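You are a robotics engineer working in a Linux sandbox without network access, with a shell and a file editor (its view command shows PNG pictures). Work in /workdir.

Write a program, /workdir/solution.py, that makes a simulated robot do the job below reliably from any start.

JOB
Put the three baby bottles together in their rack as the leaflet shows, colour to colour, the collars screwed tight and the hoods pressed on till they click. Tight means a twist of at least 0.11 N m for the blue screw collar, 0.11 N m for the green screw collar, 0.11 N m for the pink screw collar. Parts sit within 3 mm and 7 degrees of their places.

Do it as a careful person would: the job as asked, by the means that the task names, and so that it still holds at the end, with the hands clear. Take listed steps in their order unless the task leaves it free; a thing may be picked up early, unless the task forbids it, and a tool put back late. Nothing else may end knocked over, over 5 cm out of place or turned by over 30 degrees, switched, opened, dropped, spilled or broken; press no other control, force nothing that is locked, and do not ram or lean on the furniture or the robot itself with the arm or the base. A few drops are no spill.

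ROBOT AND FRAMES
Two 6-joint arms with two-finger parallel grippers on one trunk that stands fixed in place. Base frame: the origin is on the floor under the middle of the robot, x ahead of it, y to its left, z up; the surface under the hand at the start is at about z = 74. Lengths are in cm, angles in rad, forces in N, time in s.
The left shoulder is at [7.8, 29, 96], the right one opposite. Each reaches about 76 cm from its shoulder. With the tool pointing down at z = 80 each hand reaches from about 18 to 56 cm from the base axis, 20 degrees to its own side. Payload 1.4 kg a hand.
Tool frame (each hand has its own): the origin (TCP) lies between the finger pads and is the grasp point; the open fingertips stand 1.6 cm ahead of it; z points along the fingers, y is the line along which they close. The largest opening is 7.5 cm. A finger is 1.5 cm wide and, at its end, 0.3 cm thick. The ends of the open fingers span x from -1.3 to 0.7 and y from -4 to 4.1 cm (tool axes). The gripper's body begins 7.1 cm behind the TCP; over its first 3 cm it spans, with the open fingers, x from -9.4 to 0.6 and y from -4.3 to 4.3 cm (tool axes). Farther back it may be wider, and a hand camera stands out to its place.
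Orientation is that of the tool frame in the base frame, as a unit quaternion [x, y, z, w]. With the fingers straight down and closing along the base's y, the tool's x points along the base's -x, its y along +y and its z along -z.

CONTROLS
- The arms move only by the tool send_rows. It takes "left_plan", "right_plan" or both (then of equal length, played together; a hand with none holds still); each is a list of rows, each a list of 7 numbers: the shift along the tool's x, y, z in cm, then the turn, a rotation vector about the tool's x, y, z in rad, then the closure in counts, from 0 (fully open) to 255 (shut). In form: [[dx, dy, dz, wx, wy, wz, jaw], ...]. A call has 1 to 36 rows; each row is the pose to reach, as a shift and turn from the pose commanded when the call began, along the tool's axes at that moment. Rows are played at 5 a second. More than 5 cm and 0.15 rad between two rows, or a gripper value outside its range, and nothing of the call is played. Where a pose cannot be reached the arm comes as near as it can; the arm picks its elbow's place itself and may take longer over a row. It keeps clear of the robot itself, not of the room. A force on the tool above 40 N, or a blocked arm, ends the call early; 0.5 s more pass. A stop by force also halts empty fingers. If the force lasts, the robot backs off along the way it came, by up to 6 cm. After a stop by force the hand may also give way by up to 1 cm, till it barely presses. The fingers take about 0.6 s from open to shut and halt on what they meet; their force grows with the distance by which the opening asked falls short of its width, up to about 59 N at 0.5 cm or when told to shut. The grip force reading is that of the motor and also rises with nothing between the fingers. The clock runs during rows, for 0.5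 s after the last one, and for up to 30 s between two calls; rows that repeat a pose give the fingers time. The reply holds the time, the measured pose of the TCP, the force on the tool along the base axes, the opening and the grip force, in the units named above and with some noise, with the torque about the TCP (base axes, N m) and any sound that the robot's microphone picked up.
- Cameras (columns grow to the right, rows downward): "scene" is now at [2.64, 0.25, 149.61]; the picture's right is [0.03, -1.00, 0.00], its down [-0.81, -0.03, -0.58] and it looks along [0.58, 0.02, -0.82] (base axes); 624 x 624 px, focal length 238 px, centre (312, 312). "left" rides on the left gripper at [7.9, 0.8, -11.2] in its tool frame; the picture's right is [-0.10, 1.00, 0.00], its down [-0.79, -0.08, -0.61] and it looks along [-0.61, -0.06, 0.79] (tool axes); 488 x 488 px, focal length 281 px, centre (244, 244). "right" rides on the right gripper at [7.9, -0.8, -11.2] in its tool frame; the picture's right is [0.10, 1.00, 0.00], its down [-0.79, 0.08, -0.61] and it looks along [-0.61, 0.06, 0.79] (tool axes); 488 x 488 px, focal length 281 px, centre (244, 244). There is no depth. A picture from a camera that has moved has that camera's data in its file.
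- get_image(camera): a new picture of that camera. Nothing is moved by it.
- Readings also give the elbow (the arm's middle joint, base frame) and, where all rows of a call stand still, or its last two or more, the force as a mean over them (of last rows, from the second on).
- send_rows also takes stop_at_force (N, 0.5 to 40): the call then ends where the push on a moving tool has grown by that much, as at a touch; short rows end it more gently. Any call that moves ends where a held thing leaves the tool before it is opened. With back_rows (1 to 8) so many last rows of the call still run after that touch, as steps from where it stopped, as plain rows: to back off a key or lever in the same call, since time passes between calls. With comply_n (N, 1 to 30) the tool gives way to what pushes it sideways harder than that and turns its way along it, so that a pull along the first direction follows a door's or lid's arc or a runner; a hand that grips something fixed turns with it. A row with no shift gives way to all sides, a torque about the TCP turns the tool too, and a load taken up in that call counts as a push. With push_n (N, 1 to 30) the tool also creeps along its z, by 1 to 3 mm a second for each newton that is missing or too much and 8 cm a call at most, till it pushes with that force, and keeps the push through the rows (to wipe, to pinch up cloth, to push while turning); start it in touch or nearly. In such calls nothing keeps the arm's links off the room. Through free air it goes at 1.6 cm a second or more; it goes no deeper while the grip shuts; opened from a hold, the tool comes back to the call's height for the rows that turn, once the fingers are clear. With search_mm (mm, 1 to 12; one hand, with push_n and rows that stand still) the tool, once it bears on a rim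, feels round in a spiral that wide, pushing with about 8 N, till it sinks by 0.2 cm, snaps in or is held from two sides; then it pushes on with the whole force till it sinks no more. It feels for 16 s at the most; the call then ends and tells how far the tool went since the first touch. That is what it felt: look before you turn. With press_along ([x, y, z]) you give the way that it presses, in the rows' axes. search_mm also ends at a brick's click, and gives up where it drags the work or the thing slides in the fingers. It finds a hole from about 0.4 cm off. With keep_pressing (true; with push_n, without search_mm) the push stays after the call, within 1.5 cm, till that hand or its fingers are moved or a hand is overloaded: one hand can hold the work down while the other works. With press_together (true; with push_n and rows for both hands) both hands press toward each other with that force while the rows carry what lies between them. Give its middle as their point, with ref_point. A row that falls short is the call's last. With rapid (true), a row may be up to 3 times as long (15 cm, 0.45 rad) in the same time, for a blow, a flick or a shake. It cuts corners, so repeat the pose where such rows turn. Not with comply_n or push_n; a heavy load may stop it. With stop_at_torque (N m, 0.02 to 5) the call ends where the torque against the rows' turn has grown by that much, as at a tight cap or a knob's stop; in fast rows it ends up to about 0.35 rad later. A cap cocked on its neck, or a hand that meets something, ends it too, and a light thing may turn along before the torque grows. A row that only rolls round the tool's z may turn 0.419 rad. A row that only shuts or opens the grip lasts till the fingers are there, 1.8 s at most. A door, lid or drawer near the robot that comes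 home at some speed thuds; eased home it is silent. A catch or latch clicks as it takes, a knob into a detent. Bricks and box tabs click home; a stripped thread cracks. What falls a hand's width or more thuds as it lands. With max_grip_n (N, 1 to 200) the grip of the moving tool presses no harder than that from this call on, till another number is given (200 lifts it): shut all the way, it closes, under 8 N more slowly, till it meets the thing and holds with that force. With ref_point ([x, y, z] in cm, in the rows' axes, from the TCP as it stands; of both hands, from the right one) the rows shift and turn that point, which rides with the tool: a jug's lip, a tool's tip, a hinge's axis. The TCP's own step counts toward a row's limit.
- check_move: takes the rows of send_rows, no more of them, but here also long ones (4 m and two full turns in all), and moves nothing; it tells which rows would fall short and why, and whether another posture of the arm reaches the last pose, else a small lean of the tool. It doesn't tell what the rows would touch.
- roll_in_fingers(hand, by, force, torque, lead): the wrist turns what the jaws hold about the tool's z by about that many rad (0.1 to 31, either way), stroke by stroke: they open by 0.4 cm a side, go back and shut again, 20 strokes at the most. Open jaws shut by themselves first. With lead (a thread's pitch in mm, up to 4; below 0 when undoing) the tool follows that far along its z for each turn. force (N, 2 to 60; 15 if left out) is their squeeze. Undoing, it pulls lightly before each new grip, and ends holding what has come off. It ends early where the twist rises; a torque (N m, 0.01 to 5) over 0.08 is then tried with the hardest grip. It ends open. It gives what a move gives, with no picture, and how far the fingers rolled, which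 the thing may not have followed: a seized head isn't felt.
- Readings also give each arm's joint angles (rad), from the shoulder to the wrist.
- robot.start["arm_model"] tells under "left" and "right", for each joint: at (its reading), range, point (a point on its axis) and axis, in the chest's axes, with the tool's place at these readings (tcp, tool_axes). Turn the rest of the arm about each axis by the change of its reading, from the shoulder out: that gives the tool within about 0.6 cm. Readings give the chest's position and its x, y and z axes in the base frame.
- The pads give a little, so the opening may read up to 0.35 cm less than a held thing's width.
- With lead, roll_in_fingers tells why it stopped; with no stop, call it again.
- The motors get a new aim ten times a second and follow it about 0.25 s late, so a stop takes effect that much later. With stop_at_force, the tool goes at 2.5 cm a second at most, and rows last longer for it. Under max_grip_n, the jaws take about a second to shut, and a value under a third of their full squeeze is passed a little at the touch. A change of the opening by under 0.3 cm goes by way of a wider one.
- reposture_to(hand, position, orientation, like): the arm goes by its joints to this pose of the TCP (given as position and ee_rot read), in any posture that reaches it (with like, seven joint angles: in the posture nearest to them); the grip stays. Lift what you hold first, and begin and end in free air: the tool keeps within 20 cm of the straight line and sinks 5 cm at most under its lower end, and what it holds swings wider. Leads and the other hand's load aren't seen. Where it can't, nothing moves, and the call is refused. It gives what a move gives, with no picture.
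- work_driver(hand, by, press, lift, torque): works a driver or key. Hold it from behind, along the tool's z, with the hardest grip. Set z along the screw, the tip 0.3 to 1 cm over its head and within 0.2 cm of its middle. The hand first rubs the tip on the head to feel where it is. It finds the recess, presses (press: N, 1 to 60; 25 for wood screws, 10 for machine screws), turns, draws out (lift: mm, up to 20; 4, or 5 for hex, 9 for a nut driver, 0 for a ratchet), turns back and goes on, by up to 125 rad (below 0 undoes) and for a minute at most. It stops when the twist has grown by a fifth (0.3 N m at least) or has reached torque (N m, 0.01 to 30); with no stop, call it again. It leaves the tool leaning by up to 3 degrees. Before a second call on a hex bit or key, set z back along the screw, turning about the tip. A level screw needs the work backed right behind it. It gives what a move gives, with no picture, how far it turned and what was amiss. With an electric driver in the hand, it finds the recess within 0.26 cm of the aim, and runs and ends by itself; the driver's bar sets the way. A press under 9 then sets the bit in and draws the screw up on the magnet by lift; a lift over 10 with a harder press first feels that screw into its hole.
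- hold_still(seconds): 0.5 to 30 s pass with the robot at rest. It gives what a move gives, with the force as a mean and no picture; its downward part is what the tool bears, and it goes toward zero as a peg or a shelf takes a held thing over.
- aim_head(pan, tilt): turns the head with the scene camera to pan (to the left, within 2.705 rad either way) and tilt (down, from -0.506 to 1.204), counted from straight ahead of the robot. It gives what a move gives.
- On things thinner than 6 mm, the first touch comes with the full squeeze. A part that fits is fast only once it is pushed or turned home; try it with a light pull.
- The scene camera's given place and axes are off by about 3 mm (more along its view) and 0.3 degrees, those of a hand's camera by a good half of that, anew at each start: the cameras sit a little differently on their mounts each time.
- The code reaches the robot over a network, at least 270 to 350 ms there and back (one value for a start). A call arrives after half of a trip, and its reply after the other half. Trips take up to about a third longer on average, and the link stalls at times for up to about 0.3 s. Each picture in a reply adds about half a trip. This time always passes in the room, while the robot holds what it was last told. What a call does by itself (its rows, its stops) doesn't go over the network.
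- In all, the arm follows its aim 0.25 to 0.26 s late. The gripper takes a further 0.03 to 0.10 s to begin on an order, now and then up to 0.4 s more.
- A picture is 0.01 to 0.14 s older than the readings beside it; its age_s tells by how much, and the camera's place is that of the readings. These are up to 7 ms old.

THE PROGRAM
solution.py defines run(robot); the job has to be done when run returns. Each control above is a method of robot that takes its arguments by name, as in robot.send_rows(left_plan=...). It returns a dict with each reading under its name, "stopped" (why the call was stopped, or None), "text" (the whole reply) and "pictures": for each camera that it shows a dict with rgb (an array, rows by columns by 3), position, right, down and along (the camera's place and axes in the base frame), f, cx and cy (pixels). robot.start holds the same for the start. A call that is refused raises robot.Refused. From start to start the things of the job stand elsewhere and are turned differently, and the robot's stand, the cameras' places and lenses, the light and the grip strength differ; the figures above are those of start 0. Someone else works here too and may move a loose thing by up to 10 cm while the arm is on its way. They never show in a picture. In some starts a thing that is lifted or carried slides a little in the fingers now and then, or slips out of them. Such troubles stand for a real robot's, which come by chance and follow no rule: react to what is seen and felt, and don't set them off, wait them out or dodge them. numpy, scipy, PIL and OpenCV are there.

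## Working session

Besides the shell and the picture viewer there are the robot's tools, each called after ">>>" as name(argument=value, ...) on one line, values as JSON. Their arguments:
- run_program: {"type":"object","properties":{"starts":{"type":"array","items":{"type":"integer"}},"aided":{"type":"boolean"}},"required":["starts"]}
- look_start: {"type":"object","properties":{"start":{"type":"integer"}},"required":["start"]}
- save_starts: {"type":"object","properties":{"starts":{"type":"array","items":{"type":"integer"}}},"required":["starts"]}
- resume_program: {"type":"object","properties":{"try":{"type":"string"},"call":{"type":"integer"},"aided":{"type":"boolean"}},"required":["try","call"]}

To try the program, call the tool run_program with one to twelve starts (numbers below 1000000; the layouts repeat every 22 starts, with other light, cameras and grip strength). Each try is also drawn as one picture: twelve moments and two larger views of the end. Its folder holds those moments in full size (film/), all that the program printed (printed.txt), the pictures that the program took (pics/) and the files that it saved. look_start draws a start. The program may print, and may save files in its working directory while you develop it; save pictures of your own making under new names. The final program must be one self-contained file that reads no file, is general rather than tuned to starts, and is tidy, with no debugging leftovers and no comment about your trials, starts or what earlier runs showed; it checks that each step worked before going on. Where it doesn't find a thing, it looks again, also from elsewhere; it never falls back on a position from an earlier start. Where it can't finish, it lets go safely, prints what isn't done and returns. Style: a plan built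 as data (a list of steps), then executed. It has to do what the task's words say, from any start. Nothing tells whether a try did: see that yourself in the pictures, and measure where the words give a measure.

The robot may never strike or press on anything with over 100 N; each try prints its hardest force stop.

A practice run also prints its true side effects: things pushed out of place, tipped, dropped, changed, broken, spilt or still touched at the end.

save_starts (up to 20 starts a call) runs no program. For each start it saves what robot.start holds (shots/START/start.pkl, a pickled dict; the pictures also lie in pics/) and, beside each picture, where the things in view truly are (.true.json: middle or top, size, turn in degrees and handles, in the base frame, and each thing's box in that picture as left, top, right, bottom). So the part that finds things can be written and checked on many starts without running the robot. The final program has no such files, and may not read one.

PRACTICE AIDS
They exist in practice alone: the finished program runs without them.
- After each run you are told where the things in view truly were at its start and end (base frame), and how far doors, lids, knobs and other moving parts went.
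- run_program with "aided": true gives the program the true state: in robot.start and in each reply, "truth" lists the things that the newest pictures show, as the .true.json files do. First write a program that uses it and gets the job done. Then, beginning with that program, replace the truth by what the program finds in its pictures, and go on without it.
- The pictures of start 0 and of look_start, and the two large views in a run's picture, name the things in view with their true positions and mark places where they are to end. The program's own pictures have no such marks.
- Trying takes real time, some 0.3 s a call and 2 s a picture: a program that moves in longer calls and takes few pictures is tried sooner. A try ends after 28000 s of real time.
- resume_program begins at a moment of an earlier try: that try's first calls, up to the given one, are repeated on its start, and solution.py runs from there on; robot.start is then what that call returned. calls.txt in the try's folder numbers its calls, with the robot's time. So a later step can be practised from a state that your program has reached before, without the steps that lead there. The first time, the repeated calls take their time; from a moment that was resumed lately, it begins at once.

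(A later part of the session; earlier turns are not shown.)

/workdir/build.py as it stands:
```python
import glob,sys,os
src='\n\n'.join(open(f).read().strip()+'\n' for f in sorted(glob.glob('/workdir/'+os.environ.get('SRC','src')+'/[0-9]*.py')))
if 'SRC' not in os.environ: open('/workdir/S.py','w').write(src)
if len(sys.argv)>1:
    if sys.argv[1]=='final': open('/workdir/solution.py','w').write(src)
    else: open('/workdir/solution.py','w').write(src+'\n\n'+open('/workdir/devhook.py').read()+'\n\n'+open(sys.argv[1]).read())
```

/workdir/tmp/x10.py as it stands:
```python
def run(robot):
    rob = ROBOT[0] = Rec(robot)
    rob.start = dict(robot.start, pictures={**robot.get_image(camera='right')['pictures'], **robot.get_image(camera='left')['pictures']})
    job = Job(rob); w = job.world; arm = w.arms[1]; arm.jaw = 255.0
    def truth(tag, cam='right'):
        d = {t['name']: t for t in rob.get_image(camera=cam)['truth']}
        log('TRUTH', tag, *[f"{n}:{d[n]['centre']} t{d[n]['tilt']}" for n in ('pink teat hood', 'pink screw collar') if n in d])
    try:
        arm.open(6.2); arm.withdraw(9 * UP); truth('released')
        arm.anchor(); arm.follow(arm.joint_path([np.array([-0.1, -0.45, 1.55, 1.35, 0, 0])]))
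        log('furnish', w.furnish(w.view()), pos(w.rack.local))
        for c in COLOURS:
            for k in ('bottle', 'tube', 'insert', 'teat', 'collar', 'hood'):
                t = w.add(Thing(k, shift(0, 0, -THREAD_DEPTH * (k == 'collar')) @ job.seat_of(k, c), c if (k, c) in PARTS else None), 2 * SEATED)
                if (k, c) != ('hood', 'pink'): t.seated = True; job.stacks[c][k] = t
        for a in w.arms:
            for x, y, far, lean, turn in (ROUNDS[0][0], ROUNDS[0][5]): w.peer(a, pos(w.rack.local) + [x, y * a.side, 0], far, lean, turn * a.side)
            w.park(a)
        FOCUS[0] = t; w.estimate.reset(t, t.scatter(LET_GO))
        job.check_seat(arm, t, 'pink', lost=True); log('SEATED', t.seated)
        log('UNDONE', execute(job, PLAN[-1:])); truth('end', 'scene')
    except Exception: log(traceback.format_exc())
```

```bash
cd /workdir; cat src/50_arm.py; cat devhook.py; cat tmp/sum.sh
```

```text
# ---------------------------------------------------------------------------
# An arm: where its tool truly is, and how to move it in spite of its friction.
# ---------------------------------------------------------------------------

ERROR_SPREAD = np.r_[rad([0.7, 4, 5, 5, 1.0, 3.5]), [0.2] * 15, [0.15] * 3, [rad(0.5)] * 3]
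STIFFNESS = np.array([72, 72, 72, 17.5, 9, 9.0])
STICK_SLIP = np.array([0.002, 0.004, 0.006, 0.003, 0.0025, 0.003])
SUBSETS = grid(*[(0, 1)] * 6)
SHOULDER = np.eye(6)[1]
OPEN = 7.5
TRUNK = Thing("trunk", shift(0, 0, 60), pieces=[Piece(Slab(35.4, 89, 26))] + [Piece(Slab(24, 11.5, 40), (0, y, 0)) for y in (-30, 30)])

# A joint trails its motor's reading by the play of its gear and by a share of the lead that the command has.
PLAY = np.array([0.00215, 0, 0, 0, 0, 0])
GIVE = np.array([0.05, 0.058, 0.02, 0.03, 0.08, 0.07])


class Arm:
    def __init__(self, robot, name, side):
        self.robot, self.name, self.side, self.partner = robot, name, side, None
        self.base = np.array([6.0, 30.0 * side, 96.0])
        self.error = np.zeros(len(ERROR_SPREAD))
        self.mount = Mount()
        self.held = self.work = None
        self.mishaps = []
        self.gripped = self.doubt = self.jaw = 0.0
        self.reading = self.command = self.play = np.zeros(6)
        self.extra_lead, self.lessons = np.zeros((2, 2, 6))
        self.read(robot.start, lost=True)
        self.seen_at = self.q
        self.camera = inv(forward(self.base, self.reading)) @ camera_pose(robot.start["pictures"][name])
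        self.spheres = np.vstack([HAND_SPHERES, [8.4, 0.8 * side, -11.9, 1.75]])
        self.extremes = np.vstack([grid([0.6, -0.65], [-0.35, 0.35], [1.58], [0]), grid([-9], [-3.6, 3.6], [-6.4], [1.1]), self.spheres[-1]])

    def read(self, reply, lost=False):
        """Take in a reply; lost means that the robot has put the measured pose in place of its command."""
        angles = np.delete(reply[self.name + "_joint angles"], 2)
        q = (angles - [0, 0, 0, 0, np.pi / 2, 0]) * [-self.side, 1, 1, 1, -self.side, -self.side]
        J = jacobian(self.base, q)[:3]
        q += J.T @ np.linalg.solve(J @ J.T + 400 * np.eye(3), reply[self.name + "_position"] - pos(forward(self.base, q)))
        self.play, self.reading = np.clip(self.play + q - self.reading, -PLAY, PLAY), q
        if lost:
            self.command, self.adrift = q, True
        self.q = q - self.play - GIVE * (self.command - q)
        self.width = reply[self.name + "_grip_width"]
        self.force = np.array(reply[self.name + "_wrist_force"])
        self.torque = np.array(reply[self.name + "_wrist_torque"])
        if self.work and ("snap" in reply["text"] or "click" in reply["text"]):
            self.work.clicked = True

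    # The tool's true pose follows from offsets of the joints, a smooth field and a local rest.

    def error_prior(self):
        """The offsets of the joints mostly turn the tool: in the usual posture they shift it little."""
        cov = np.diag(ERROR_SPREAD ** 2)
        link = np.pad(jacobian(self.base, np.array([0, 0.3, 1.75, 1.05, 0, 0]))[:3], ((0, 0), (0, len(cov) - 6)))
        return cov - cov @ link.T @ np.linalg.solve(link @ cov @ link.T + 0.4 ** 2 * np.eye(3), link @ cov)

    def field(self, q):
        M = np.zeros(q.shape[:-1] + (6, len(ERROR_SPREAD) - 6))
        terms = [1 + 0 * q[..., 0], q[..., 0] + 0.3 * self.side, 2 * (q[..., 1:4].sum(-1) - 2.6), q[..., 4], q[..., 2] - 1.4]
        M[..., :3, :-6] = np.concatenate([axes(rot(2, q[..., 0])) * term[..., None, None] for term in terms], -1)
        M[..., -6:] = np.eye(6)
        return M

    def error_map(self, q):
        return np.concatenate([jacobian(self.base, q + self.error[:6]), self.field(q)], -1)

    def nudge(self, d):
        self.error = self.error + d

    def age(self, estimate):
        """The local rest holds only near the posture where it was seen."""
        moved = difference(forward(self.base, self.seen_at), forward(self.base, self.q))
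        keep = np.ones(len(self.error))
        keep[-6:] = np.exp(-(0.3 + norm(moved[:3]) + 20 * norm(moved[3:])) / 25)
        self.error = self.error * keep
        estimate.loosen(self, ERROR_SPREAD * np.sqrt(1 - keep ** 2), keep)
        self.seen_at = self.q

    def tool(self, q=None):
        q = self.q if q is None else q
        return displaced(forward(self.base, q + self.error[:6]), self.field(q) @ self.error[6:])

    def solve(self, T):
        """The joint angles at which the tool truly is at T, and their margin."""
        q, margin = backward(self.base, T)
        for _ in range(2):
            q, margin = backward(self.base, displaced(T, -self.field(q) @ self.error[6:]))
            q = q - self.error[:6]
        return q, np.minimum(margin, slack(q))

    def links(self, q):
        """Spheres along the upper arm, the forearm and the wrist."""
        joints = skeleton(self.base, q + self.error[:6])
        spots = [(0, 0.6, 4.5), (0, 0.8, 4.5), (0, 1, 6.5), (1, 0.2, 6.5), (1, 0.4, 5.5), (1, 0.6, 5), (1, 0.8, 4.5), (1, 1, 5), (2, 0.6, 4.5), (2, 1, 4)]
        return np.stack([joints[..., k, :] * (1 - t) + joints[..., k + 1, :] * t for k, t, _ in spots], -2), np.array([r for *_, r in spots])

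    def off_trunk(self, q, width):
        """The gap between the hand and the robot's trunk; the robot goes by the pose that its motors read."""
        spheres = np.vstack([self.spheres, np.pad(finger_points(FINGER_END, width), ((0, 0), (0, 1)))])
        return (TRUNK.distance(apply(forward(self.base, q), spheres[:, :3])) - spheres[:, 3]).min(1)

    def send(self, commands, jaws=None, **options):
        """Play commanded joint angles."""
        jaws = [self.jaw] * len(commands) if jaws is None else jaws
        rows, last = [], self.command
        for q, jaw in zip(np.clip(commands, JOINT_LOW + [0, 0, 0.3, 0, 0, 0], JOINT_HIGH), jaws):
            step = difference(forward(self.base, last), forward(self.base, q))
            pieces = int(max(norm(step[:3]) / 4.6, norm(step[3:]) / 0.14)) + 1
            rows += [(last + (q - last) * k / pieces, jaw) for k in range(1, pieces + 1)]
            last = q
        for start in range(0, len(rows), 36):
            joints, jaws = zip(*rows[start:start + 36])
            steps = inv(forward(self.base, self.command)) @ forward(self.base, np.array(joints))
            plan = np.c_[pos(steps), turn_vector(axes(steps)), jaws].tolist()
            reply = self.robot.send_rows(**{self.name + "_plan": plan}, **options)
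            self.command, self.jaw = joints[-1], jaws[-1]
            stopped = reply["stopped"] or ("short by" in reply["text"] and "out of reach")
            self.read(reply, lost=bool(stopped))
            if stopped:
                self.partner.read(reply, lost=True)
                raise Trouble(f"the {self.name} arm was stopped: {stopped}")

    def anchor(self):
        """Where the robot's command is known only roughly, set it anew."""
        if self.adrift:
            pose, self.command, self.adrift = forward(self.base, self.reading), self.reading, False
            self.read(self.robot.reposture_to(hand=self.name, position=pos(pose).tolist(), orientation=Rotation.from_matrix(axes(pose)).as_quat().tolist()))

    def lead(self, q, heading):
        """How far ahead of each joint its command has to be for it to slide that way (0: to stay put)."""
        reach = norm(skeleton(0, q)[:, :2])
        friction = np.array([5.9, max(14, 0.66 * reach[2]), 16.5, 12.5 + 0.7 * abs(reach[3] - reach[2]), 11.5 + 6 * abs(q[4]), 13.8])
        sag = np.array([0, -2.5, -4, 0.5, 0, 0])
        back, ahead = self.extra_lead
        return (sag + heading * friction) * (1 + GIVE) / 1000 + heading * PLAY + (back * (1 - heading) + ahead * (1 + heading)) / 2

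    def load(self, q, force):
        """How far beyond q the command has to lie for the TCP to push with this force."""
        return np.asarray(force) @ jacobian(self.base, q + self.error[:6])[..., :3, :] * (1 + GIVE) / STIFFNESS / 100

    def follow(self, path, load=0.0, jaws=None, rest=1, free=True):
        """Move the joints along path; from a short, free move, learn what lead they turned out to need."""
        before, last, heading, commands = self.q, self.q, np.zeros(6), []
        far = abs(path[-1] - before).max() > 0.25
        if far:
            self.extra_lead, self.lessons = 0.6 * self.extra_lead, 0 * self.lessons
        for q in path:
            moving = abs(q - last) > 0.0008
            heading, last = np.where(moving, np.sign(q - last), heading), np.where(moving, q, last)
            commands.append(q + self.lead(q, heading))
        commands = list(np.array(commands) + load)
        self.send(commands + commands[-1:] * rest, None if jaws is None else list(jaws) + list(jaws[-1:]) * rest)
        if free and not far:
            driven, stuck = np.array([heading < 0, heading > 0]), abs(self.q - before) < 0.3 * abs(path[-1] - before)
            gain = np.where(stuck, 0.65, np.maximum(1 / (1.5 + self.lessons), 0.3))
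            self.extra_lead = np.clip(self.extra_lead + driven * gain * np.clip(path[-1] - self.q, -0.012, 0.012), -0.02, 0.02)
            self.lessons = self.lessons + driven

    def joint_path(self, waypoints):
        """Rows through joint waypoints, easing in and out."""
        waypoints = np.vstack([self.q, waypoints])
        dense = np.vstack([np.linspace(a, b, 12, endpoint=False) for a, b in zip(waypoints[:-1], waypoints[1:])] + [waypoints[-1:]])
        poses = forward(self.base, dense)
        steps = difference(poses[:-1], poses[1:])
        length = np.r_[0, np.cumsum(np.maximum(norm(steps[:, :3]) / 4.2, norm(steps[:, 3:]) / 0.125) + 1e-6)]
        pace = np.ones(int(length[-1]) + 2)
        pace[[0, -1]] = 0.5
        marks = np.cumsum(pace) / pace.sum() * length[-1]
        return np.stack([np.interp(marks, length, column) for column in dense.T], 1)

    def straight(self, goal, step=1.0):
        """Joint angles along the straight way from the tool's pose to goal, slowing down at the end."""
        start = self.tool()
        d = difference(start, goal)
        pace = np.r_[np.ones(int(max(norm(d[:3]) / step, norm(d[3:]) / 0.1)) + 1), 0.55, 0.2]
        path, margin = self.solve(displaced(start, d * (np.cumsum(pace) / pace.sum())[:, None]))
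        if margin.min() < 0:
            raise Trouble("the way is out of reach")
        return path

    def withdraw(self, way):
        """Shift the tool by way, or by as much of that as is within reach."""
        path, margin = self.solve(shift(np.linspace(0, 1, 3 + int(norm(way) / 1.2))[1:, None] * way) @ self.tool())
        path = path[np.cumprod(margin > 0.02) > 0]
        if len(path):
            self.follow(path)

    def settle(self, goal, tolerance, height, tries, point=(0, 0, 0), way=UP, free=True):
        """Creep up on goal with as few joints as will bring a point of the tool there; a miss along way counts as height."""
        weights = np.diag(1 / np.array([tolerance, tolerance, height, rad(2), rad(2), rad(5)]))
        weights[:2, 2] = -way[:2] / way[2] / tolerance
        for _ in range(tries):
            here = self.tool() @ shift(point)
            miss = weights @ difference(here, goal @ shift(point))
            if norm(miss) < 1:
                break
            J = weights @ difference(here, self.tool(self.q + 1e-4 * np.eye(6)) @ shift(point)).T / 1e-4
            parts = J * SUBSETS[:, None]
            moves = np.linalg.solve(np.swapaxes(parts, 1, 2) @ parts + 300 * np.eye(6), (miss @ parts)[..., None])[..., 0]
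            cost = norm(miss - moves @ J.T) ** 2 + SUBSETS @ ((J * STICK_SLIP) ** 2).sum(0)
            cost[slack(self.q + moves) < 0.02] = np.inf
            if not SUBSETS[cost.argmin()].any():
                break
            self.follow(self.q + moves[cost.argmin()] * np.array([[0.6], [1]]), rest=0, free=free)

    def arc(self, point):
        """How a point of the tool shifts as the shoulder alone turns, and that turn, for each cm that the point rises."""
        way = np.diff(pos(self.tool(self.q + np.outer([0, 1e-4], SHOULDER)) @ shift(point)), axis=0)[0]
        return way / way[2], 1e-4 / way[2] * SHOULDER

    def dip(self, point, depths):
        """Lower a point of the tool through these depths by the shoulder alone, till it bears on something."""
        start, turn = self.q[1], self.arc(point)[1][1]
        for k, depth in enumerate(depths):
            before = self.q[1]
            self.follow(self.q + np.outer([0.6, 1], SHOULDER) * (start - depth * turn - before), rest=0, free=False)
            if k and (before - self.q[1]) / turn < 0.4 * (depth - depths[k - 1]):
                break

    def sweep(self, path, force):
        """Bear down with this force, and go on doing so along path."""
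        load = self.load(path, -force * UP)
        self.send(self.q + np.outer([0.25, 0.5, 0.75, 1], load[0]))
        self.follow(path, load, free=False)

    def relax(self):
        """Take the strain out of the joints."""
        self.send(self.q + np.outer([0.6, 0.3, 0], self.command - self.q))

    def wriggle(self, goal, force):
        """Bear down toward goal with this force to spare, going round in small circles."""
        start, turns = self.tool(), np.linspace(0, 2, 13)[1:]
        moves = np.outer(np.minimum(turns, 1), difference(start, goal))
        moves[:, :2] += 0.25 * np.minimum(1, 2.5 - 2.5 * abs(turns - 1))[:, None] * rot(2, 2 * np.pi * turns)[:, :2, 0]
        path = self.solve(displaced(start, moves))[0]
        self.follow(np.vstack([path, path[-1] + 0.002 * SHOULDER]), self.load(self.q, -force * UP), free=False)

    def jaw_for(self, width):
        return float(np.clip(255 * (1 - (width - 0.05) / OPEN), 0, 255))

    def close(self, force):
        """Shut the fingers on whatever lies between them; a part that shifts under them may halt the first go."""
        for _ in range(2):
            with suppress(Trouble):
                return self.send([self.command] * 2, [255] * 2, max_grip_n=force)

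    def open(self, width):
        """Open the fingers where the hand stands; the robot then takes the measured pose for its command."""
        self.send([self.reading])
        self.command, self.adrift = self.reading, True
        self.send([self.command] * 2, [self.jaw_for(width)] * 2)
# ---- development hook ----
import pickle, os, time as _time, traceback, zlib
np.set_printoptions(precision=2, suppress=True, linewidth=200)
import sys as _sys, types as _types
_S = _types.ModuleType('S'); _sys.modules['S'] = _S
for _n, _v in list(globals().items()):
    if isinstance(_v, type) and _v.__module__ == __name__:
        _v.__module__ = 'S'; setattr(_S, _n, _v)
LOG = open('log.txt', 'a', buffering=1)
def log(*a): print(*a, file=LOG)
class Rec:
    def __init__(s, r, n=0): s.r = r; s.start = r.start; s.Refused = r.Refused; s.n = n; s.t = 0; s.truth = None; s.f = open('calls.pkl', 'ab')
    def __getattr__(s, k):
        def call(**a):
            try: r = getattr(s.r, k)(**a)
            except s.Refused as e: log(f'  #{s.n} !! REFUSED', k, e); raise
            s.n += 1; s.t = r.get('time', s.t)
            if r.get('truth') and k == 'get_image': s.truth = r['truth']
            extra = [l for l in r['text'].split('\n') if not l.startswith(('left_', 'right_', 'time', 'chest', 'head', 'left joints', 'right joints', 'taken'))]
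            if extra or r.get('stopped'): log(f'  #{s.n} t={s.t} !!', r.get('stopped') or '', *extra)
            s.last = r
            return r
        return call
def _shared(): return dict(SHAPES, RING=RING, POST=POST, PLATE=PLATE, BOARD=BOARD, LEAFLET=LEAFLET)
def snapshot(obj, name):
    ids = {id(v): k for k, v in _shared().items()}
    class P(pickle.Pickler):
        def persistent_id(s, o): return 'robot' if isinstance(o, Rec) else ids.get(id(o))
    with open(name, 'wb') as f: P(f).dump(obj)
def restore(name, robot=None):
    class U(pickle.Unpickler):
        def persistent_load(s, k): return robot if k == 'robot' else _shared()[k]
    return U(open(name, 'rb')).load()
def overlay(fit, rgb, sc=2):
    v = fit.view; im = cv2.resize(np.ascontiguousarray(rgb[..., ::-1]), None, fx=sc, fy=sc, interpolation=cv2.INTER_CUBIC)
    for t in fit.things:
        P = fit.edges(t)[0]
        if len(P):
            col = (0, 0, 255) if fit.support.get(t, 0) < .5 else (0, 255, 255)
            for a, b in (v.project(P) + .5) * sc:
                if 0 <= a < im.shape[1] - 1 and 0 <= b < im.shape[0] - 1: im[int(b):int(b) + 2, int(a):int(a) + 2] = col
    return im
_follow = Arm.follow
def follow(s, path, load=0.0, *a, **k):
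    q0, sag = s.q, s.extra_lead.copy(); _follow(s, path, load, *a, **k)
    pickle.dump(dict(n=s.robot.n, arm=s.name, q0=q0, path=np.array(path), cmd=s.command, q=s.q, sag=sag, reading=s.reading, load=load, F=s.force, T=s.torque, held=str(s.held)), s.robot.f); s.robot.f.flush()
    d = difference(s.tool(path[-1]), s.tool())
    log(f'  #{s.robot.n} t={s.robot.t} {s.name[0]} {len(path)}r at', pos(s.tool()), 'miss', d[:3], 'dq', np.round((s.q - path[-1]) * 1e3).astype(int), 'F', s.force, 'T', s.torque, 'w', s.width)
Arm.follow = follow
_view = World.view
PIC = [None]
def view(s, arm=None):
    os.makedirs('snap', exist_ok=True); rob = s.robot
    v = _view(s, arm); p = PIC[0] = rob.last['pictures'][arm.name if arm else 'scene']
    snapshot((s, arm, dict(p, rgb=cv2.imencode('.png', p['rgb'])[1]), rob.truth), f'snap/{rob.n:04d}.pkl')
    return v
World.view = view
_commit = Fit.commit
def tilt_of(T): return np.degrees(angle_between(T[:3, 2], UP))
def commit(s):
    _commit(s); w = s.view; rob = ROBOT[0]
    cv2.imwrite(f'snap/{rob.n:04d}.jpg', overlay(s, PIC[0]['rgb']))
    msg = ''
    if w.arm:
        d = w.arm.error_map(w.q) @ s.total[s.estimate.blocks[w.arm]]; msg = f'{w.arm.name[0]} dp {d[:3]} dw {np.degrees(d[3:]).round(1)}'
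    moved = [f'{t}:{s.total[s.estimate.blocks[t]][:3]}/{np.degrees(norm(s.total[s.estimate.blocks[t]][3:])):.0f}d s{s.support[t]:.2f}n{s.count[t]}' for t in sorted(s.things, key=lambda t: t is not FOCUS[0]) if t is FOCUS[0] or norm(s.total[s.estimate.blocks[t]][:3]) > .3]
    log(f'  #{rob.n} LOOK q={s.quality():.2f} n={sum(s.count.values())}', msg, *moved[:3], truth_note(FOCUS[0]))
Fit.commit = commit
ROBOT = [None]; FOCUS = [None]
def kind_of(n): return 'hood' if 'hood' in n else n.split()[-1]
def truth_note(thing):
    if thing is None: return ''
    c = [t for t in ROBOT[0].truth or [] if kind_of(t['name']) == thing.kind and norm(thing.middle() - t['centre']) < 4]
    return ' '.join(f"ERR {thing.middle() - t['centre']} t{tilt_of(thing.pose()):.0f}/{t['tilt']}" for t in c)
def wrap(cls, name, before=None, after=None):
    f = getattr(cls, name)
    def g(*a, **k):
        if before: before(*a)
        r = f(*a, **k)
        if after: after(r, *a)
        return r
    setattr(cls, name, g)
def say(leg): return f"{leg.arm.name} lean {np.degrees(np.arctan2(-leg.grip[2,0],-leg.grip[2,2])):.0f} w{leg.width:.2f} d{leg.doubt:g} final {leg.final} fall {leg.fall:.2f} rest {pos(leg.rest)} t{tilt_of(leg.rest):.0f}"
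def focus(j, t, leg, *a, what=''): FOCUS[0] = t; log(what, t, t.middle(), f't{tilt_of(t.pose()):.0f}', say(leg))
for _n in ('pick', 'set_down', 'set_in'): wrap(Job, _n, lambda *a, _n=_n: focus(*a, what=_n.upper()))
for _n in ('screw', 'press'): wrap(Job, _n, lambda j, k, c: FOCUS.__setitem__(0, j.stacks[c][k]))
wrap(Planner, 'cheapest', after=lambda r, p: r[0] > 7 and log(f'   plan {p.thing} cost {r[0]:.1f} legs {len(r[1])} sites {len(p.sites)}'))
wrap(Job, 'seek', after=lambda r, j, t, v, rad_, least: log(f'   seek {t} r{rad_} -> {r:.2f}', t.middle(), f't{tilt_of(t.pose()):.0f}'))
wrap(Job, 'sits', after=lambda r, j, t, c, *a: log('   sits', r, t, t.middle() - pos(j.seat_of(t.kind, c)) - t.shape.middle, f't{tilt_of(t.pose()):.1f}', *a))
wrap(Arm, 'dip', before=lambda a, p, d: a.held and log('   DIP', np.array(d), 'offset', JOB[0].offset_now(a.held)), after=lambda r, a, p, d: a.held and log('   dipped', JOB[0].offset_now(a.held)))
wrap(Arm, 'wriggle', before=lambda a, g, f: log('   WRIGGLE'))
wrap(Job, 'draw_near', before=lambda j, t: (FOCUS.__setitem__(0, t), log('DRAW', t, t.middle())))
wrap(Job, 'inspect', after=lambda r, j, t: log('INSPECTED', t, t.middle(), f't{tilt_of(t.pose()):.0f}', truth_note(t)))
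wrap(Job, 'fallen_in', after=lambda r, j, k, c: r and log('FALLEN_IN', r, 'seated' if r.seated else 'cocked', r.middle(), truth_note(r)))
wrap(Job, 'let_go', before=lambda j, a: log('LET_GO', a.held))
JOB = [None]; COL = [None]
wrap(Job, 'enter', before=lambda j, t, leg, c, g: (JOB.__setitem__(0, j), COL.__setitem__(0, c)), after=lambda r, j, t, *a: log('   ENTER', t, r))
Job.offset_now = lambda j, t: t.point(0) - pos(j.seat_of(t.kind, COL[0]))
_second = World.second_guess
def second_guess(s, fit, doubted, item, cov, merit, *flip):
    m = merit(fit); r = _second(s, fit, doubted, item, cov, merit, *flip); log(f'   second guess {"FLIP " * len(flip)}{item if isinstance(item, Thing) else "arm"} {m:.2f} ->', f'{merit(r):.2f} TAKEN' if r is not fit else 'kept'); return r
World.second_guess = second_guess
wrap(Job, 'stance_at', after=lambda r, *a: log('   stance', r[0].name, f'lean {np.degrees(np.arccos(-r[1][2,2])):.0f}', np.degrees(r[2][[0, -1]])))
wrap(Arm, 'close', after=lambda r, a, f: log(f'  #{a.robot.n} closed', a.width, a.robot.last.get(a.name + '_grasp_force')))
wrap(Job, 'search', after=lambda r, j: log('FOUND', *[f'{t}{t.middle()[:2].round().astype(int)}t{tilt_of(t.pose()):.0f}' for t in j.world.things if t.kind in SHAPES and not t.seated], 'MISSING', dict(j.missing())))
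_attempt = attempt
def attempt(job, skill, *a):
    n = job.robot.n; log('STEP', skill, *a, f'#{n} t={job.robot.t} cpu={_time.process_time():.0f}')
    snapshot((job, (skill, *a)), f'step{n:04d}.pkl')
    r = _attempt(job, skill, *a)
    if r: log('TROUBLE', skill, *a, r); log(''.join(traceback.format_tb(r.__traceback__)[1:]).count('\n') and ' < '.join(f'{f.name}:{f.lineno}' for f in traceback.extract_tb(r.__traceback__) if f.name != 'g'))
    return r
_run = run
def run(robot):
    ROBOT[0] = Rec(robot)
    try: _run(ROBOT[0])
    except Exception as e: log('CRASH', traceback.format_exc()); print('CRASH', repr(e))
    log('END', f't={ROBOT[0].t} cpu={_time.process_time():.0f}', 'MB', __import__('resource').getrusage(0).ru_maxrss // 1024)
def resume(robot, run_, n, until=None):
    rob = ROBOT[0] = Rec(robot, n); job, step = restore(f'/workdir/runs/{run_}/step{n:04d}.pkl', rob)
    job.world.floor, job.world.berth = TABLE, 0; job.world.shade = getattr(job.world, 'shade', np.zeros((*MAP_SIZE, 2), 'f4')); job.approached = getattr(job, 'approached', set())
    job.world.room = [t for t in job.world.room if t.kind != 'platform']
    for a in job.world.arms: a.mishaps = []
    for t in job.world.things: t.inspections = getattr(t, 'inspections', 0); t.surprises = 0
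    if run_ < '047':
        for a in job.world.arms:
            job.world.estimate.reset(a.mount, np.r_[0.2, 0.2, 0.3, rad([0.17] * 3)]); a.extremes[:4, :3] = grid([0.6, -0.65], [-0.35, 0.35], [1.58])
    if until is False: return job
    plan = [s for s in PLAN[max(0, (PLAN.index(step) - 1) // 3 * 3 + 1):until] if s.skill != 'seat' and PLAN.index(s) >= PLAN.index(step) or s.skill == 'seat' and s.kind not in job.stacks[s.colour]]
    log('UNDONE', execute(job, plan)); attempt(job, 'finish')
#!/bin/bash
for d in /workdir/runs/$1*; do echo "== $(basename $d) $(grep ^END $d/log.txt)"; grep -E "^(TROUBLE|CRASH)|!!|FLIP.*TAKEN" $d/log.txt | grep -v "heard: snap" | sed -E 's/  +/ /g' | cut -c1-150 | head -${2:-14}; done
```

```bash
cd /workdir; sleep 30; cat tmp/pl_after.txt | cut -c1-250 | head -40; sed -i 's/arm.open(6.2); arm.withdraw/arm.anchor(); arm.open(6.2); arm.withdraw/' tmp/x10.py; python3 build.py tmp/x10.py
```

```text
0 | 8s | pink hood[ 75 -56]t0>p 12/11.4 [r63d4 r30] 0s
2 6s | green hood[ 79 -35]t0>g 14/13.6 [r60d4 r30] 0s
4 11s | tube[30 25]t85>g 8/5.3 [l-90 l72f0.9] 3s
6 15s | tube[22 25]t85>g inf/8.1 [l-84d2.8 r72f0.9] 4s
8 7s
10 10s
12 11s | blue bottle[72 21]t91>b inf/7.8 [l138d1.5 r63] 2s | tube[69 10]t78>g 9/8.8 [l72d2f0.8] 3s
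14 8s
16 8s
18 7s | green hood[ 81 -21]t0>g inf/inf [] 0s
20 8s | pink bottle[72 38]t90>p inf/7.5 [l138d1.5 r72] 2s
1 6s | NONE tube
3 12s | tube[35 29]t79>b inf/7.5 [l-78d2.2 r72f0.9] 3s
5 9s | tube[66 39]t79>b 11/9.8 [l-72d2.8 r72f0.9] 3s | green hood[ 76 -54]t0>g 13/12.4 [r63d4 r30] 0s
7 15s | green bottle[72 37]t90>g inf/7.6 [l138d1.5 l66] 2s | tube[60 15]t84>g 13/6.0 [l114d0.6 l72f0.9] 3s | insert[63 45]t177>g inf/11.0 [l-132d1.5 l84] 4s | green collar[ 79 -45]t0>g inf/inf [] 1s
9 10s | tube[ 61 -13]t79>p 10/10.1 [r-60d2.8 l72f0.9] 3s
11 13s | blue bottle[67 19]t90>b inf/6.7 [l132 r66] 2s | insert[29 36]t180>p inf/10.7 [l144d1.5 l90] 4s
13 16s | tube[59 14]t86>b inf/5.4 [l126 l72f0.9] 3s | tube[42 29]t79>p 8/8.3 [l-78d2.2 r72f0.9] 4s
15 15s | green bottle[72 28]t90>g inf/7.2 [l138 r66] 2s | tube[53 25]t79>g inf/8.0 [l-78d2.2 l72f0.9] 4s
17 9s | pink bottle[33 42]t91>p inf/5.0 [l96 l60] 2s
19 7s | blue hood[ 79 -39]t0>b 14/13.1 [r63d4 l30] 0s
21 10s | tube[52 20]t79>b 10/9.7 [l-78d2.2 r72f0.9] 3s
```

>>> resume_program(try="059_start230", call=705, aided=true)

```text
start 230: the program ran to its end; ended at 1375 s after 27 calls; force stops 0; side effects: none; picture: runs/063_start230/film.png
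truly, at the start (base frame, cm): blue baby bottle middle [56.3, 46.7, 78.9], turned -44.0 degrees; vent tube middle [55.5, 28.5, 75.7], turned -68.0 degrees; vent insert middle [43.1, 23.4, 75.7], turned 99.0 degrees; bottle teat middle [25.4, -12.9, 76.3], turned 53.0 degrees; green baby bottle middle [49.8, 19.9, 79.7], turned 12.0 degrees; vent tube middle [26.2, 21.3, 76.0], turned -65.0 degrees; vent insert middle [62.9, 30.7, 74.9], turned -14.0 degrees; bottle teat middle [28.0, -33.0, 77.1], turned -121.0 degrees; pink baby bottle middle [28.6, 31.5, 79.7], turned -105.0 degrees; vent tube middle [28.0, 10.4, 75.3], turned 171.0 degrees; vent insert middle [29.3, 3.2, 74.9], turned 11.0 degrees; bottle teat middle [60.8, -31.7, 76.3], turned -71.0 degrees; blue screw collar middle [55.6, -50.2, 75.3], turned -72.0 degrees; blue teat hood middle [49.0, -34.4, 77.2], turned -3.0 degrees; green screw collar middle [30.7, -5.0, 75.3], turned 155.0 degrees; green teat hood middle [48.0, -25.1, 77.2], turned -7.0 degrees
truly, at the end (base frame, cm): blue baby bottle middle [41.1, 7.0, 79.7], turned 43.0 degrees; vent tube middle [41.0, -11.5, 81.3], turned -117.0 degrees; green baby bottle middle [41.0, -2.2, 79.7], turned 136.0 degrees; vent tube middle [41.0, 6.9, 81.3], turned 162.0 degrees; pink baby bottle middle [41.0, -11.4, 79.7], turned 2.0 degrees; vent tube middle [41.0, -2.2, 81.3], turned -99.0 degrees; blue screw collar middle [41.1, 7.0, 84.8], turned 143.0 degrees; blue teat hood middle [41.1, 7.0, 87.9], turned 48.0 degrees; green screw collar middle [41.0, -2.2, 84.8], turned -110.0 degrees; green teat hood middle [41.0, -2.2, 87.9], turned 24.0 degrees; pink screw collar middle [41.0, -11.4, 84.8], turned 108.0 degrees; pink teat hood middle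 [41.1, -11.6, 89.0], turned -176.0 degrees; bottle rack middle [41.1, -2.2, 75.4], turned -90.0 degrees; teat board middle [38.4, -32.7, 74.4], turned -90.0 degrees; leaflet middle [70.7, -4.6, 87.3], turned -93.0 degrees; bottle board middle [38.4, 28.3, 76.4], turned -90.0 degrees
```

```bash
cd /workdir; ls runs | tail -2; grep -vE "^  #[0-9]+ t=.* [lr] [0-9]+r at" runs/063*/log.txt | cut -c1-220 | head -120
```

```text
062_start230
063_start230
TRUTH released pink teat hood:[41.1, -11.6, 89.0] t14 pink screw collar:[41.0, -11.4, 84.8] t0
  #8 LOOK q=0.90 n=257  
furnish True [41.85 -2.02 74.  ]
  #11 LOOK q=0.86 n=670 l dp [ 0.83  0.77 -0.18] dw [ 1.8  1.7 -5.6] 
  #13 LOOK q=0.85 n=701 l dp [ 0.94  0.56 -1.35] dw [ 1.3 -0.1 -0.4] 
  #16 LOOK q=0.84 n=617 r dp [ 0.73 -0.31 -0.28] dw [-0.6  1.3 -0. ] 
  #18 LOOK q=0.84 n=688 r dp [ 0.25 -0.55 -0.36] dw [-0.2 -0.1 -0.5] 
  #21 LOOK q=0.84 n=632 r dp [ 0.39  0.38 -0.11] dw [0.3 0.2 0.7] pink hood:[-0.03 -0.02 -0.07]/0d s0.40n84 ERR [ 0.67  0.33 -1.25] t0/14
   second guess pink hood 0.41 -> 0.99 TAKEN
  #22 LOOK q=0.92 n=674 r dp [ 0.    0.01 -0.01] dw [0.  0.  0.1] pink hood:[ 0.55 -0.36  1.15]/13d s0.99n80 ERR [ 0.88  0.38 -0.16] t13/14
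   sits False pink hood [0.2  0.02 1.01] t12.9
  #24 LOOK q=0.82 n=640 r dp [ 0.18 -0.02  0.09] dw [ 0.1 -0.   0. ] pink hood:[0. 0. 0.]/0d s0.29n80 ERR [ 0.7   0.34 -1.18] t0/14
   second guess pink hood 0.44 -> 0.59 TAKEN
  #25 LOOK q=0.82 n=707 r dp [ 0.  0. -0.] dw [ 0.  -0.1 -0. ] pink hood:[-0.24 -0.47  1.52]/17d s0.59n79 ERR [1.03 0.31 0.23] t17/14
   sits False pink hood [ 0.37 -0.07  1.41] t17.3
SEATED False
STEP press hood pink #25 t=1373.5 cpu=4
Traceback (most recent call last):
  File "solution.py", line 2432, in run
    log('UNDONE', execute(job, PLAN[-1:])); truth('end', 'scene')
                  ~~~~~~~^^^^^^^^^^^^^^^^
  File "solution.py", line 2252, in execute
    elif trouble := attempt(job, *step):
                    ~~~~~~~^^^^^^^^^^^^
  File "solution.py", line 2389, in attempt
    r = _attempt(job, skill, *a)
  File "solution.py", line 2240, in attempt
    getattr(job, skill)(*arguments)
    ~~~~~~~~~~~~~~~~~~~^^^^^^^^^^^^
  File "solution.py", line 2357, in g
    if before: before(*a)
               ~~~~~~^^^^
  File "solution.py", line 2365, in <lambda>
    for _n in ('screw', 'press'): wrap(Job, _n, lambda j, k, c: FOCUS.__setitem__(0, j.stacks[c][k]))
                                                                                     ~~~~~~~~~~~^^^
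KeyError: 'hood'
```

```bash
cd /workdir; sed -i "s/FOCUS.__setitem__(0, j.stacks\[c\]\[k\]))/FOCUS.__setitem__(0, j.stacks[c].get(k)))/" devhook.py; python3 build.py tmp/x10.py
```

```text
(no output)
```

>>> resume_program(try="059_start230", call=705, aided=true)

```text
start 230: the program ran to its end; ended at 1425 s after 57 calls; force stops 0; side effects: none; picture: runs/064_start230/film.png
truly, at the start (base frame, cm): blue baby bottle middle [56.3, 46.7, 78.9], turned -44.0 degrees; vent tube middle [55.5, 28.5, 75.7], turned -68.0 degrees; vent insert middle [43.1, 23.4, 75.7], turned 99.0 degrees; bottle teat middle [25.4, -12.9, 76.3], turned 53.0 degrees; green baby bottle middle [49.8, 19.9, 79.7], turned 12.0 degrees; vent tube middle [26.2, 21.3, 76.0], turned -65.0 degrees; vent insert middle [62.9, 30.7, 74.9], turned -14.0 degrees; bottle teat middle [28.0, -33.0, 77.1], turned -121.0 degrees; pink baby bottle middle [28.6, 31.5, 79.7], turned -105.0 degrees; vent tube middle [28.0, 10.4, 75.3], turned 171.0 degrees; vent insert middle [29.3, 3.2, 74.9], turned 11.0 degrees; bottle teat middle [60.8, -31.7, 76.3], turned -71.0 degrees; blue screw collar middle [55.6, -50.2, 75.3], turned -72.0 degrees; blue teat hood middle [49.0, -34.4, 77.2], turned -3.0 degrees; green screw collar middle [30.7, -5.0, 75.3], turned 155.0 degrees; green teat hood middle [48.0, -25.1, 77.2], turned -7.0 degrees
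truly, at the end (base frame, cm): blue baby bottle middle [41.1, 7.0, 79.7], turned 43.0 degrees; vent tube middle [41.0, -11.3, 81.3], turned -117.0 degrees; green baby bottle middle [41.0, -2.2, 79.7], turned 136.0 degrees; vent tube middle [41.0, 6.9, 81.3], turned 163.0 degrees; pink baby bottle middle [41.0, -11.3, 79.7], turned 2.0 degrees; vent tube middle [41.0, -2.2, 81.3], turned -99.0 degrees; blue screw collar middle [41.1, 7.0, 84.8], turned 143.0 degrees; blue teat hood middle [41.1, 7.0, 87.9], turned 48.0 degrees; green screw collar middle [41.0, -2.2, 84.8], turned -110.0 degrees; green teat hood middle [41.0, -2.2, 87.9], turned 24.0 degrees; pink screw collar middle [41.0, -11.3, 84.8], turned 108.0 degrees; pink teat hood middle [41.0, -11.3, 87.8], turned 117.0 degrees; bottle rack middle [41.1, -2.2, 75.4], turned -90.0 degrees; teat board middle [38.4, -32.7, 74.4], turned -90.0 degrees; leaflet middle [70.7, -4.6, 87.3], turned -93.0 degrees; bottle board middle [38.4, 28.3, 76.4], turned -90.0 degrees
```

```bash
cd /workdir; ls runs | tail -2; tail -n +18 runs/064*/log.txt | cut -c1-220 | head -120
```

```text
063_start230
064_start230
   second guess pink hood 0.43 -> 0.99 TAKEN
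  #22 LOOK q=0.93 n=675 r dp [ 0.01  0.02 -0.01] dw [-0.  0.  0.] pink hood:[ 0.52 -0.36  1.17]/13d s0.99n80 ERR [ 0.87  0.29 -0.14] t13/14
   sits False pink hood [0.19 0.03 1.02] t13.3
  #23 t=1373.5 r 10r at [ 37.67 -10.67  94.8 ] miss [0.09 0.22 0.08] dq [ -1   4  -9   2 -10   0] F [-2.7 -4.6 -2.5] T [ 0.13 -0.03  0.11] w 7.42
  #24 LOOK q=0.86 n=633 r dp [ 0.17 -0.03  0.08] dw [0.2 0.  0.1] pink hood:[-0.04  0.02 -0.07]/0d s0.55n78 ERR [ 0.66  0.26 -1.25] t0/14
   second guess pink hood 0.53 -> 0.95 TAKEN
  #25 LOOK q=0.91 n=690 r dp [0.02 0.01 0.  ] dw [ 0. -0. -0.] pink hood:[ 0.51 -0.57  1.22]/14d s0.95n79 ERR [ 0.84  0.15 -0.09] t14/14
   sits False pink hood [ 0.17 -0.13  1.08] t13.7
SEATED False
STEP press hood pink #25 t=1373.5 cpu=4
PICK pink hood [ 41.94 -11.35  88.91] t14 right lean 30 w4.93 d0 final True fall 0.00 rest [ 41.78 -11.22  85.43] t0
  #26 t=1379.9 r 16r at [ 41.37 -12.46  94.92] miss [ 0.03  0.03 -0.14] dq [ 2  4  0 -2  3  1] F [-8.4 -2.6 -3.2] T [-0.06 -0.12 -0.06] w 6.85
  #27 LOOK q=0.94 n=604 r dp [0.05 0.04 0.22] dw [-0.1  0.2  0.2] pink hood:[-0.11  0.01  0.02]/1d s1.00n85 ERR [ 0.76  0.14 -0.07] t13/14
  #28 t=1383.4 r 7r at [ 41.82 -11.7   90.61] miss [ 0.08 -0.01  0.13] dq [  2   6 -14  12   8   8] F [ 1.4 -0.5  3.7] T [-0.16  0.03  0.03] w 6.85
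  #29 LOOK q=0.92 n=585 r dp [ 0.09 -0.04 -0.02] dw [-0.1 -0.  -0.1] pink hood:[ 0.01 -0.    0.02]/0d s0.97n106 ERR [ 0.77  0.14 -0.05] t13/14
  #30 t=1386.2 r 5r at [ 41.8  -11.38  89.37] miss [-0.05  0.1   0.04] dq [ 2 -1  0  0 -2  0] F [ 1.  -0.5  3.4] T [-0.15  0.06 -0.13] w 6.85
  #31 closed 4.87 30.9
  #32 t=1390.5 r 5r at [ 41.7  -11.33  93.11] miss [ 0.   -0.   -0.05] dq [ 1 -2  5 -5  1 -2] F [ 0.1 -0.7 -4.4] T [ 0.01 -0.1   0.01] w 4.87
  #33 LOOK q=0.90 n=503 r dp [ 0.02 -0.17 -0.04] dw [ 0.   0.1 -0.3] pink hood:[-0.   -0.02 -0.  ]/1d s0.99n110 ERR [ 0.84 -0.02 -0.06] t14/14
SET_IN pink hood [ 41.74 -11.52  92.84] t14 right lean 31 w4.97 d0 final True fall 0.00 rest [ 41.78 -11.22  85.43] t0
  #34 t=1394.8 r 11r at [ 41.75 -11.24  94.35] miss [-0.01 -0.02 -0.1 ] dq [-2  2  0  0 -5 -5] F [7.  3.4 1.7] T [-0.01  0.09  0.11] w 4.87
  #35 LOOK q=0.88 n=860 r dp [-0.01  0.06  0.06] dw [0.3 0.2 0.3] pink hood:[ 0.   -0.    0.02]/0d s0.96n109 ERR [0.69 0.01 0.05] t0/0
  #36 t=1397.9 r 6r at [ 41.68 -11.2   89.71] miss [-0.08  0.03  0.04] dq [ 0 -3  1  1 -5 -5] F [ 1.7 -0.6  3.4] T [-0.03  0.13  0.06] w 4.87
  #37 LOOK q=0.88 n=961 r dp [0.05 0.   0.06] dw [-0.   0.1  0.2] pink hood:[-0.    0.    0.01]/0d s1.00n110 ERR [0.74 0.01 0.02] t0/0
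  #38 t=1400.1 r 2r at [ 41.93 -11.13  89.78] miss [0.02 0.   0.11] dq [ 0 -3  1 -1  0 -4] F [-2.3 -0.8  0.7] T [-0.02  0.1  -0.04] w 4.87
   DIP [0.86 1.38 1.91] offset [0.21 0.11 1.71]
  #39 t=1401.3 r 2r at [ 41.79 -11.21  88.79] miss [-0.01 -0.01 -0.14] dq [ 0  4  0  0  0 -1] F [-3.5 -2.2  0.2] T [ 0.04 -0.01 -0.01] w 4.87
  #40 t=1402.7 r 2r at [ 41.74 -11.24  88.53] miss [0.01 0.01 0.12] dq [ 0 -3  0  0  0  0] F [-2.1 -1.5  1. ] T [0.02 0.02 0.  ] w 4.87
  #41 t=1404.2 r 2r at [ 41.66 -11.28  88.14] miss [0.04 0.03 0.25] dq [ 0 -7  0  0  0  0] F [-3.6 -1.6  1.8] T [-0.05  0.1   0.02] w 4.87
   dipped [-0.16 -0.1   0.06]
  #42 LOOK q=0.90 n=875 r dp [0.05 0.02 0.05] dw [-0.  -0.   0.1] pink hood:[-0.01  0.    0.01]/0d s0.99n111 ERR [0.73 0.05 0.03] t2/2
   sits True pink hood [-0.03 -0.03  0.1 ] t1.9 0.42
   ENTER pink hood True
  #45 t=1409.8 r 6r at [ 41.63 -11.25  93.43] miss [-0.13 -0.02  0.02] dq [ 0 -5  5  0 -2  0] F [-1.  -0.1 -4.2] T [ 0.03 -0.07 -0.02] w 6.82
  #46 LOOK q=0.91 n=859 r dp [-0.04 -0.09 -0.08] dw [-0.1  0.2 -0.1] pink hood:[0.   0.04 0.07]/0d s0.98n94 ERR [0.76 0.11 0.  ] t0/0
   sits True pink hood [0.   0.03 0.07] t0.1
   stance right lean 16 [30. 30.]
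  #48 t=1413.9 r 3r at [ 41.79 -11.08  95.74] miss [-0.01  0.08 -0.17] dq [ 1  5 -1 -1 -1  7] F [-6.6 -6.1 -3.7] T [ 0.1  -0.07  0.07] w 2.84
  #49 LOOK q=0.91 n=892 r dp [0.1  0.14 0.1 ] dw [ 0.1 -0.1 -0.1] pink hood:[0.   0.02 0.  ]/0d s0.94n79 ERR [ 0.77  0.14 -0.07] t0/0
  #50 t=1416.9 r 5r at [ 41.82 -11.35  93.05] miss [ 0.02 -0.21 -0.15] dq [-2  1  4 -1  5 -1] F [8.  4.4 2.2] T [-0.02  0.07 -0.06] w 0.01
  #51 t=1418.3 r 2r at [ 41.78 -11.22  93.05] miss [ 0.03 -0.04 -0.18] dq [ 0  5  0 -1  3  1] F [ 3.2  1.8 -1.2] T [-0.05 -0.04  0.01] w 0.01
  #52 t=1420.5 r 5r at [ 41.75 -11.18  91.94] miss [-0.05 -0.04  0.04] dq [ 1 -3  4 -1  2  0] F [ 0.7 -0.8  4.1] T [-0.01  0.12  0.03] w 0.01
  #53 t=1422.3 !!  heard: snap
  #53 t=1422.3 r 4r at [ 41.76 -11.1   91.73] miss [-0.04  0.04  0.03] dq [ 1 -4  4 -3 -1  0] F [-2.  -1.9 12.3] T [-0.11  0.14  0.03] w 0.01
  #54 t=1424.6 r 5r at [ 41.91 -11.02  95.8 ] miss [0.15 0.08 0.07] dq [ 0  4 -7  0  0 -2] F [-0.3  0.2 -4.3] T [ 0.04 -0.08  0.  ] w 0.01
UNDONE []
TRUTH end pink teat hood:[41.0, -11.3, 87.8] t0 pink screw collar:[41.0, -11.3, 84.8] t0
```

```bash
cd /workdir; cp -r src src_v11; python3 build.py tmp/none.py
```

```text
(no output)
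```

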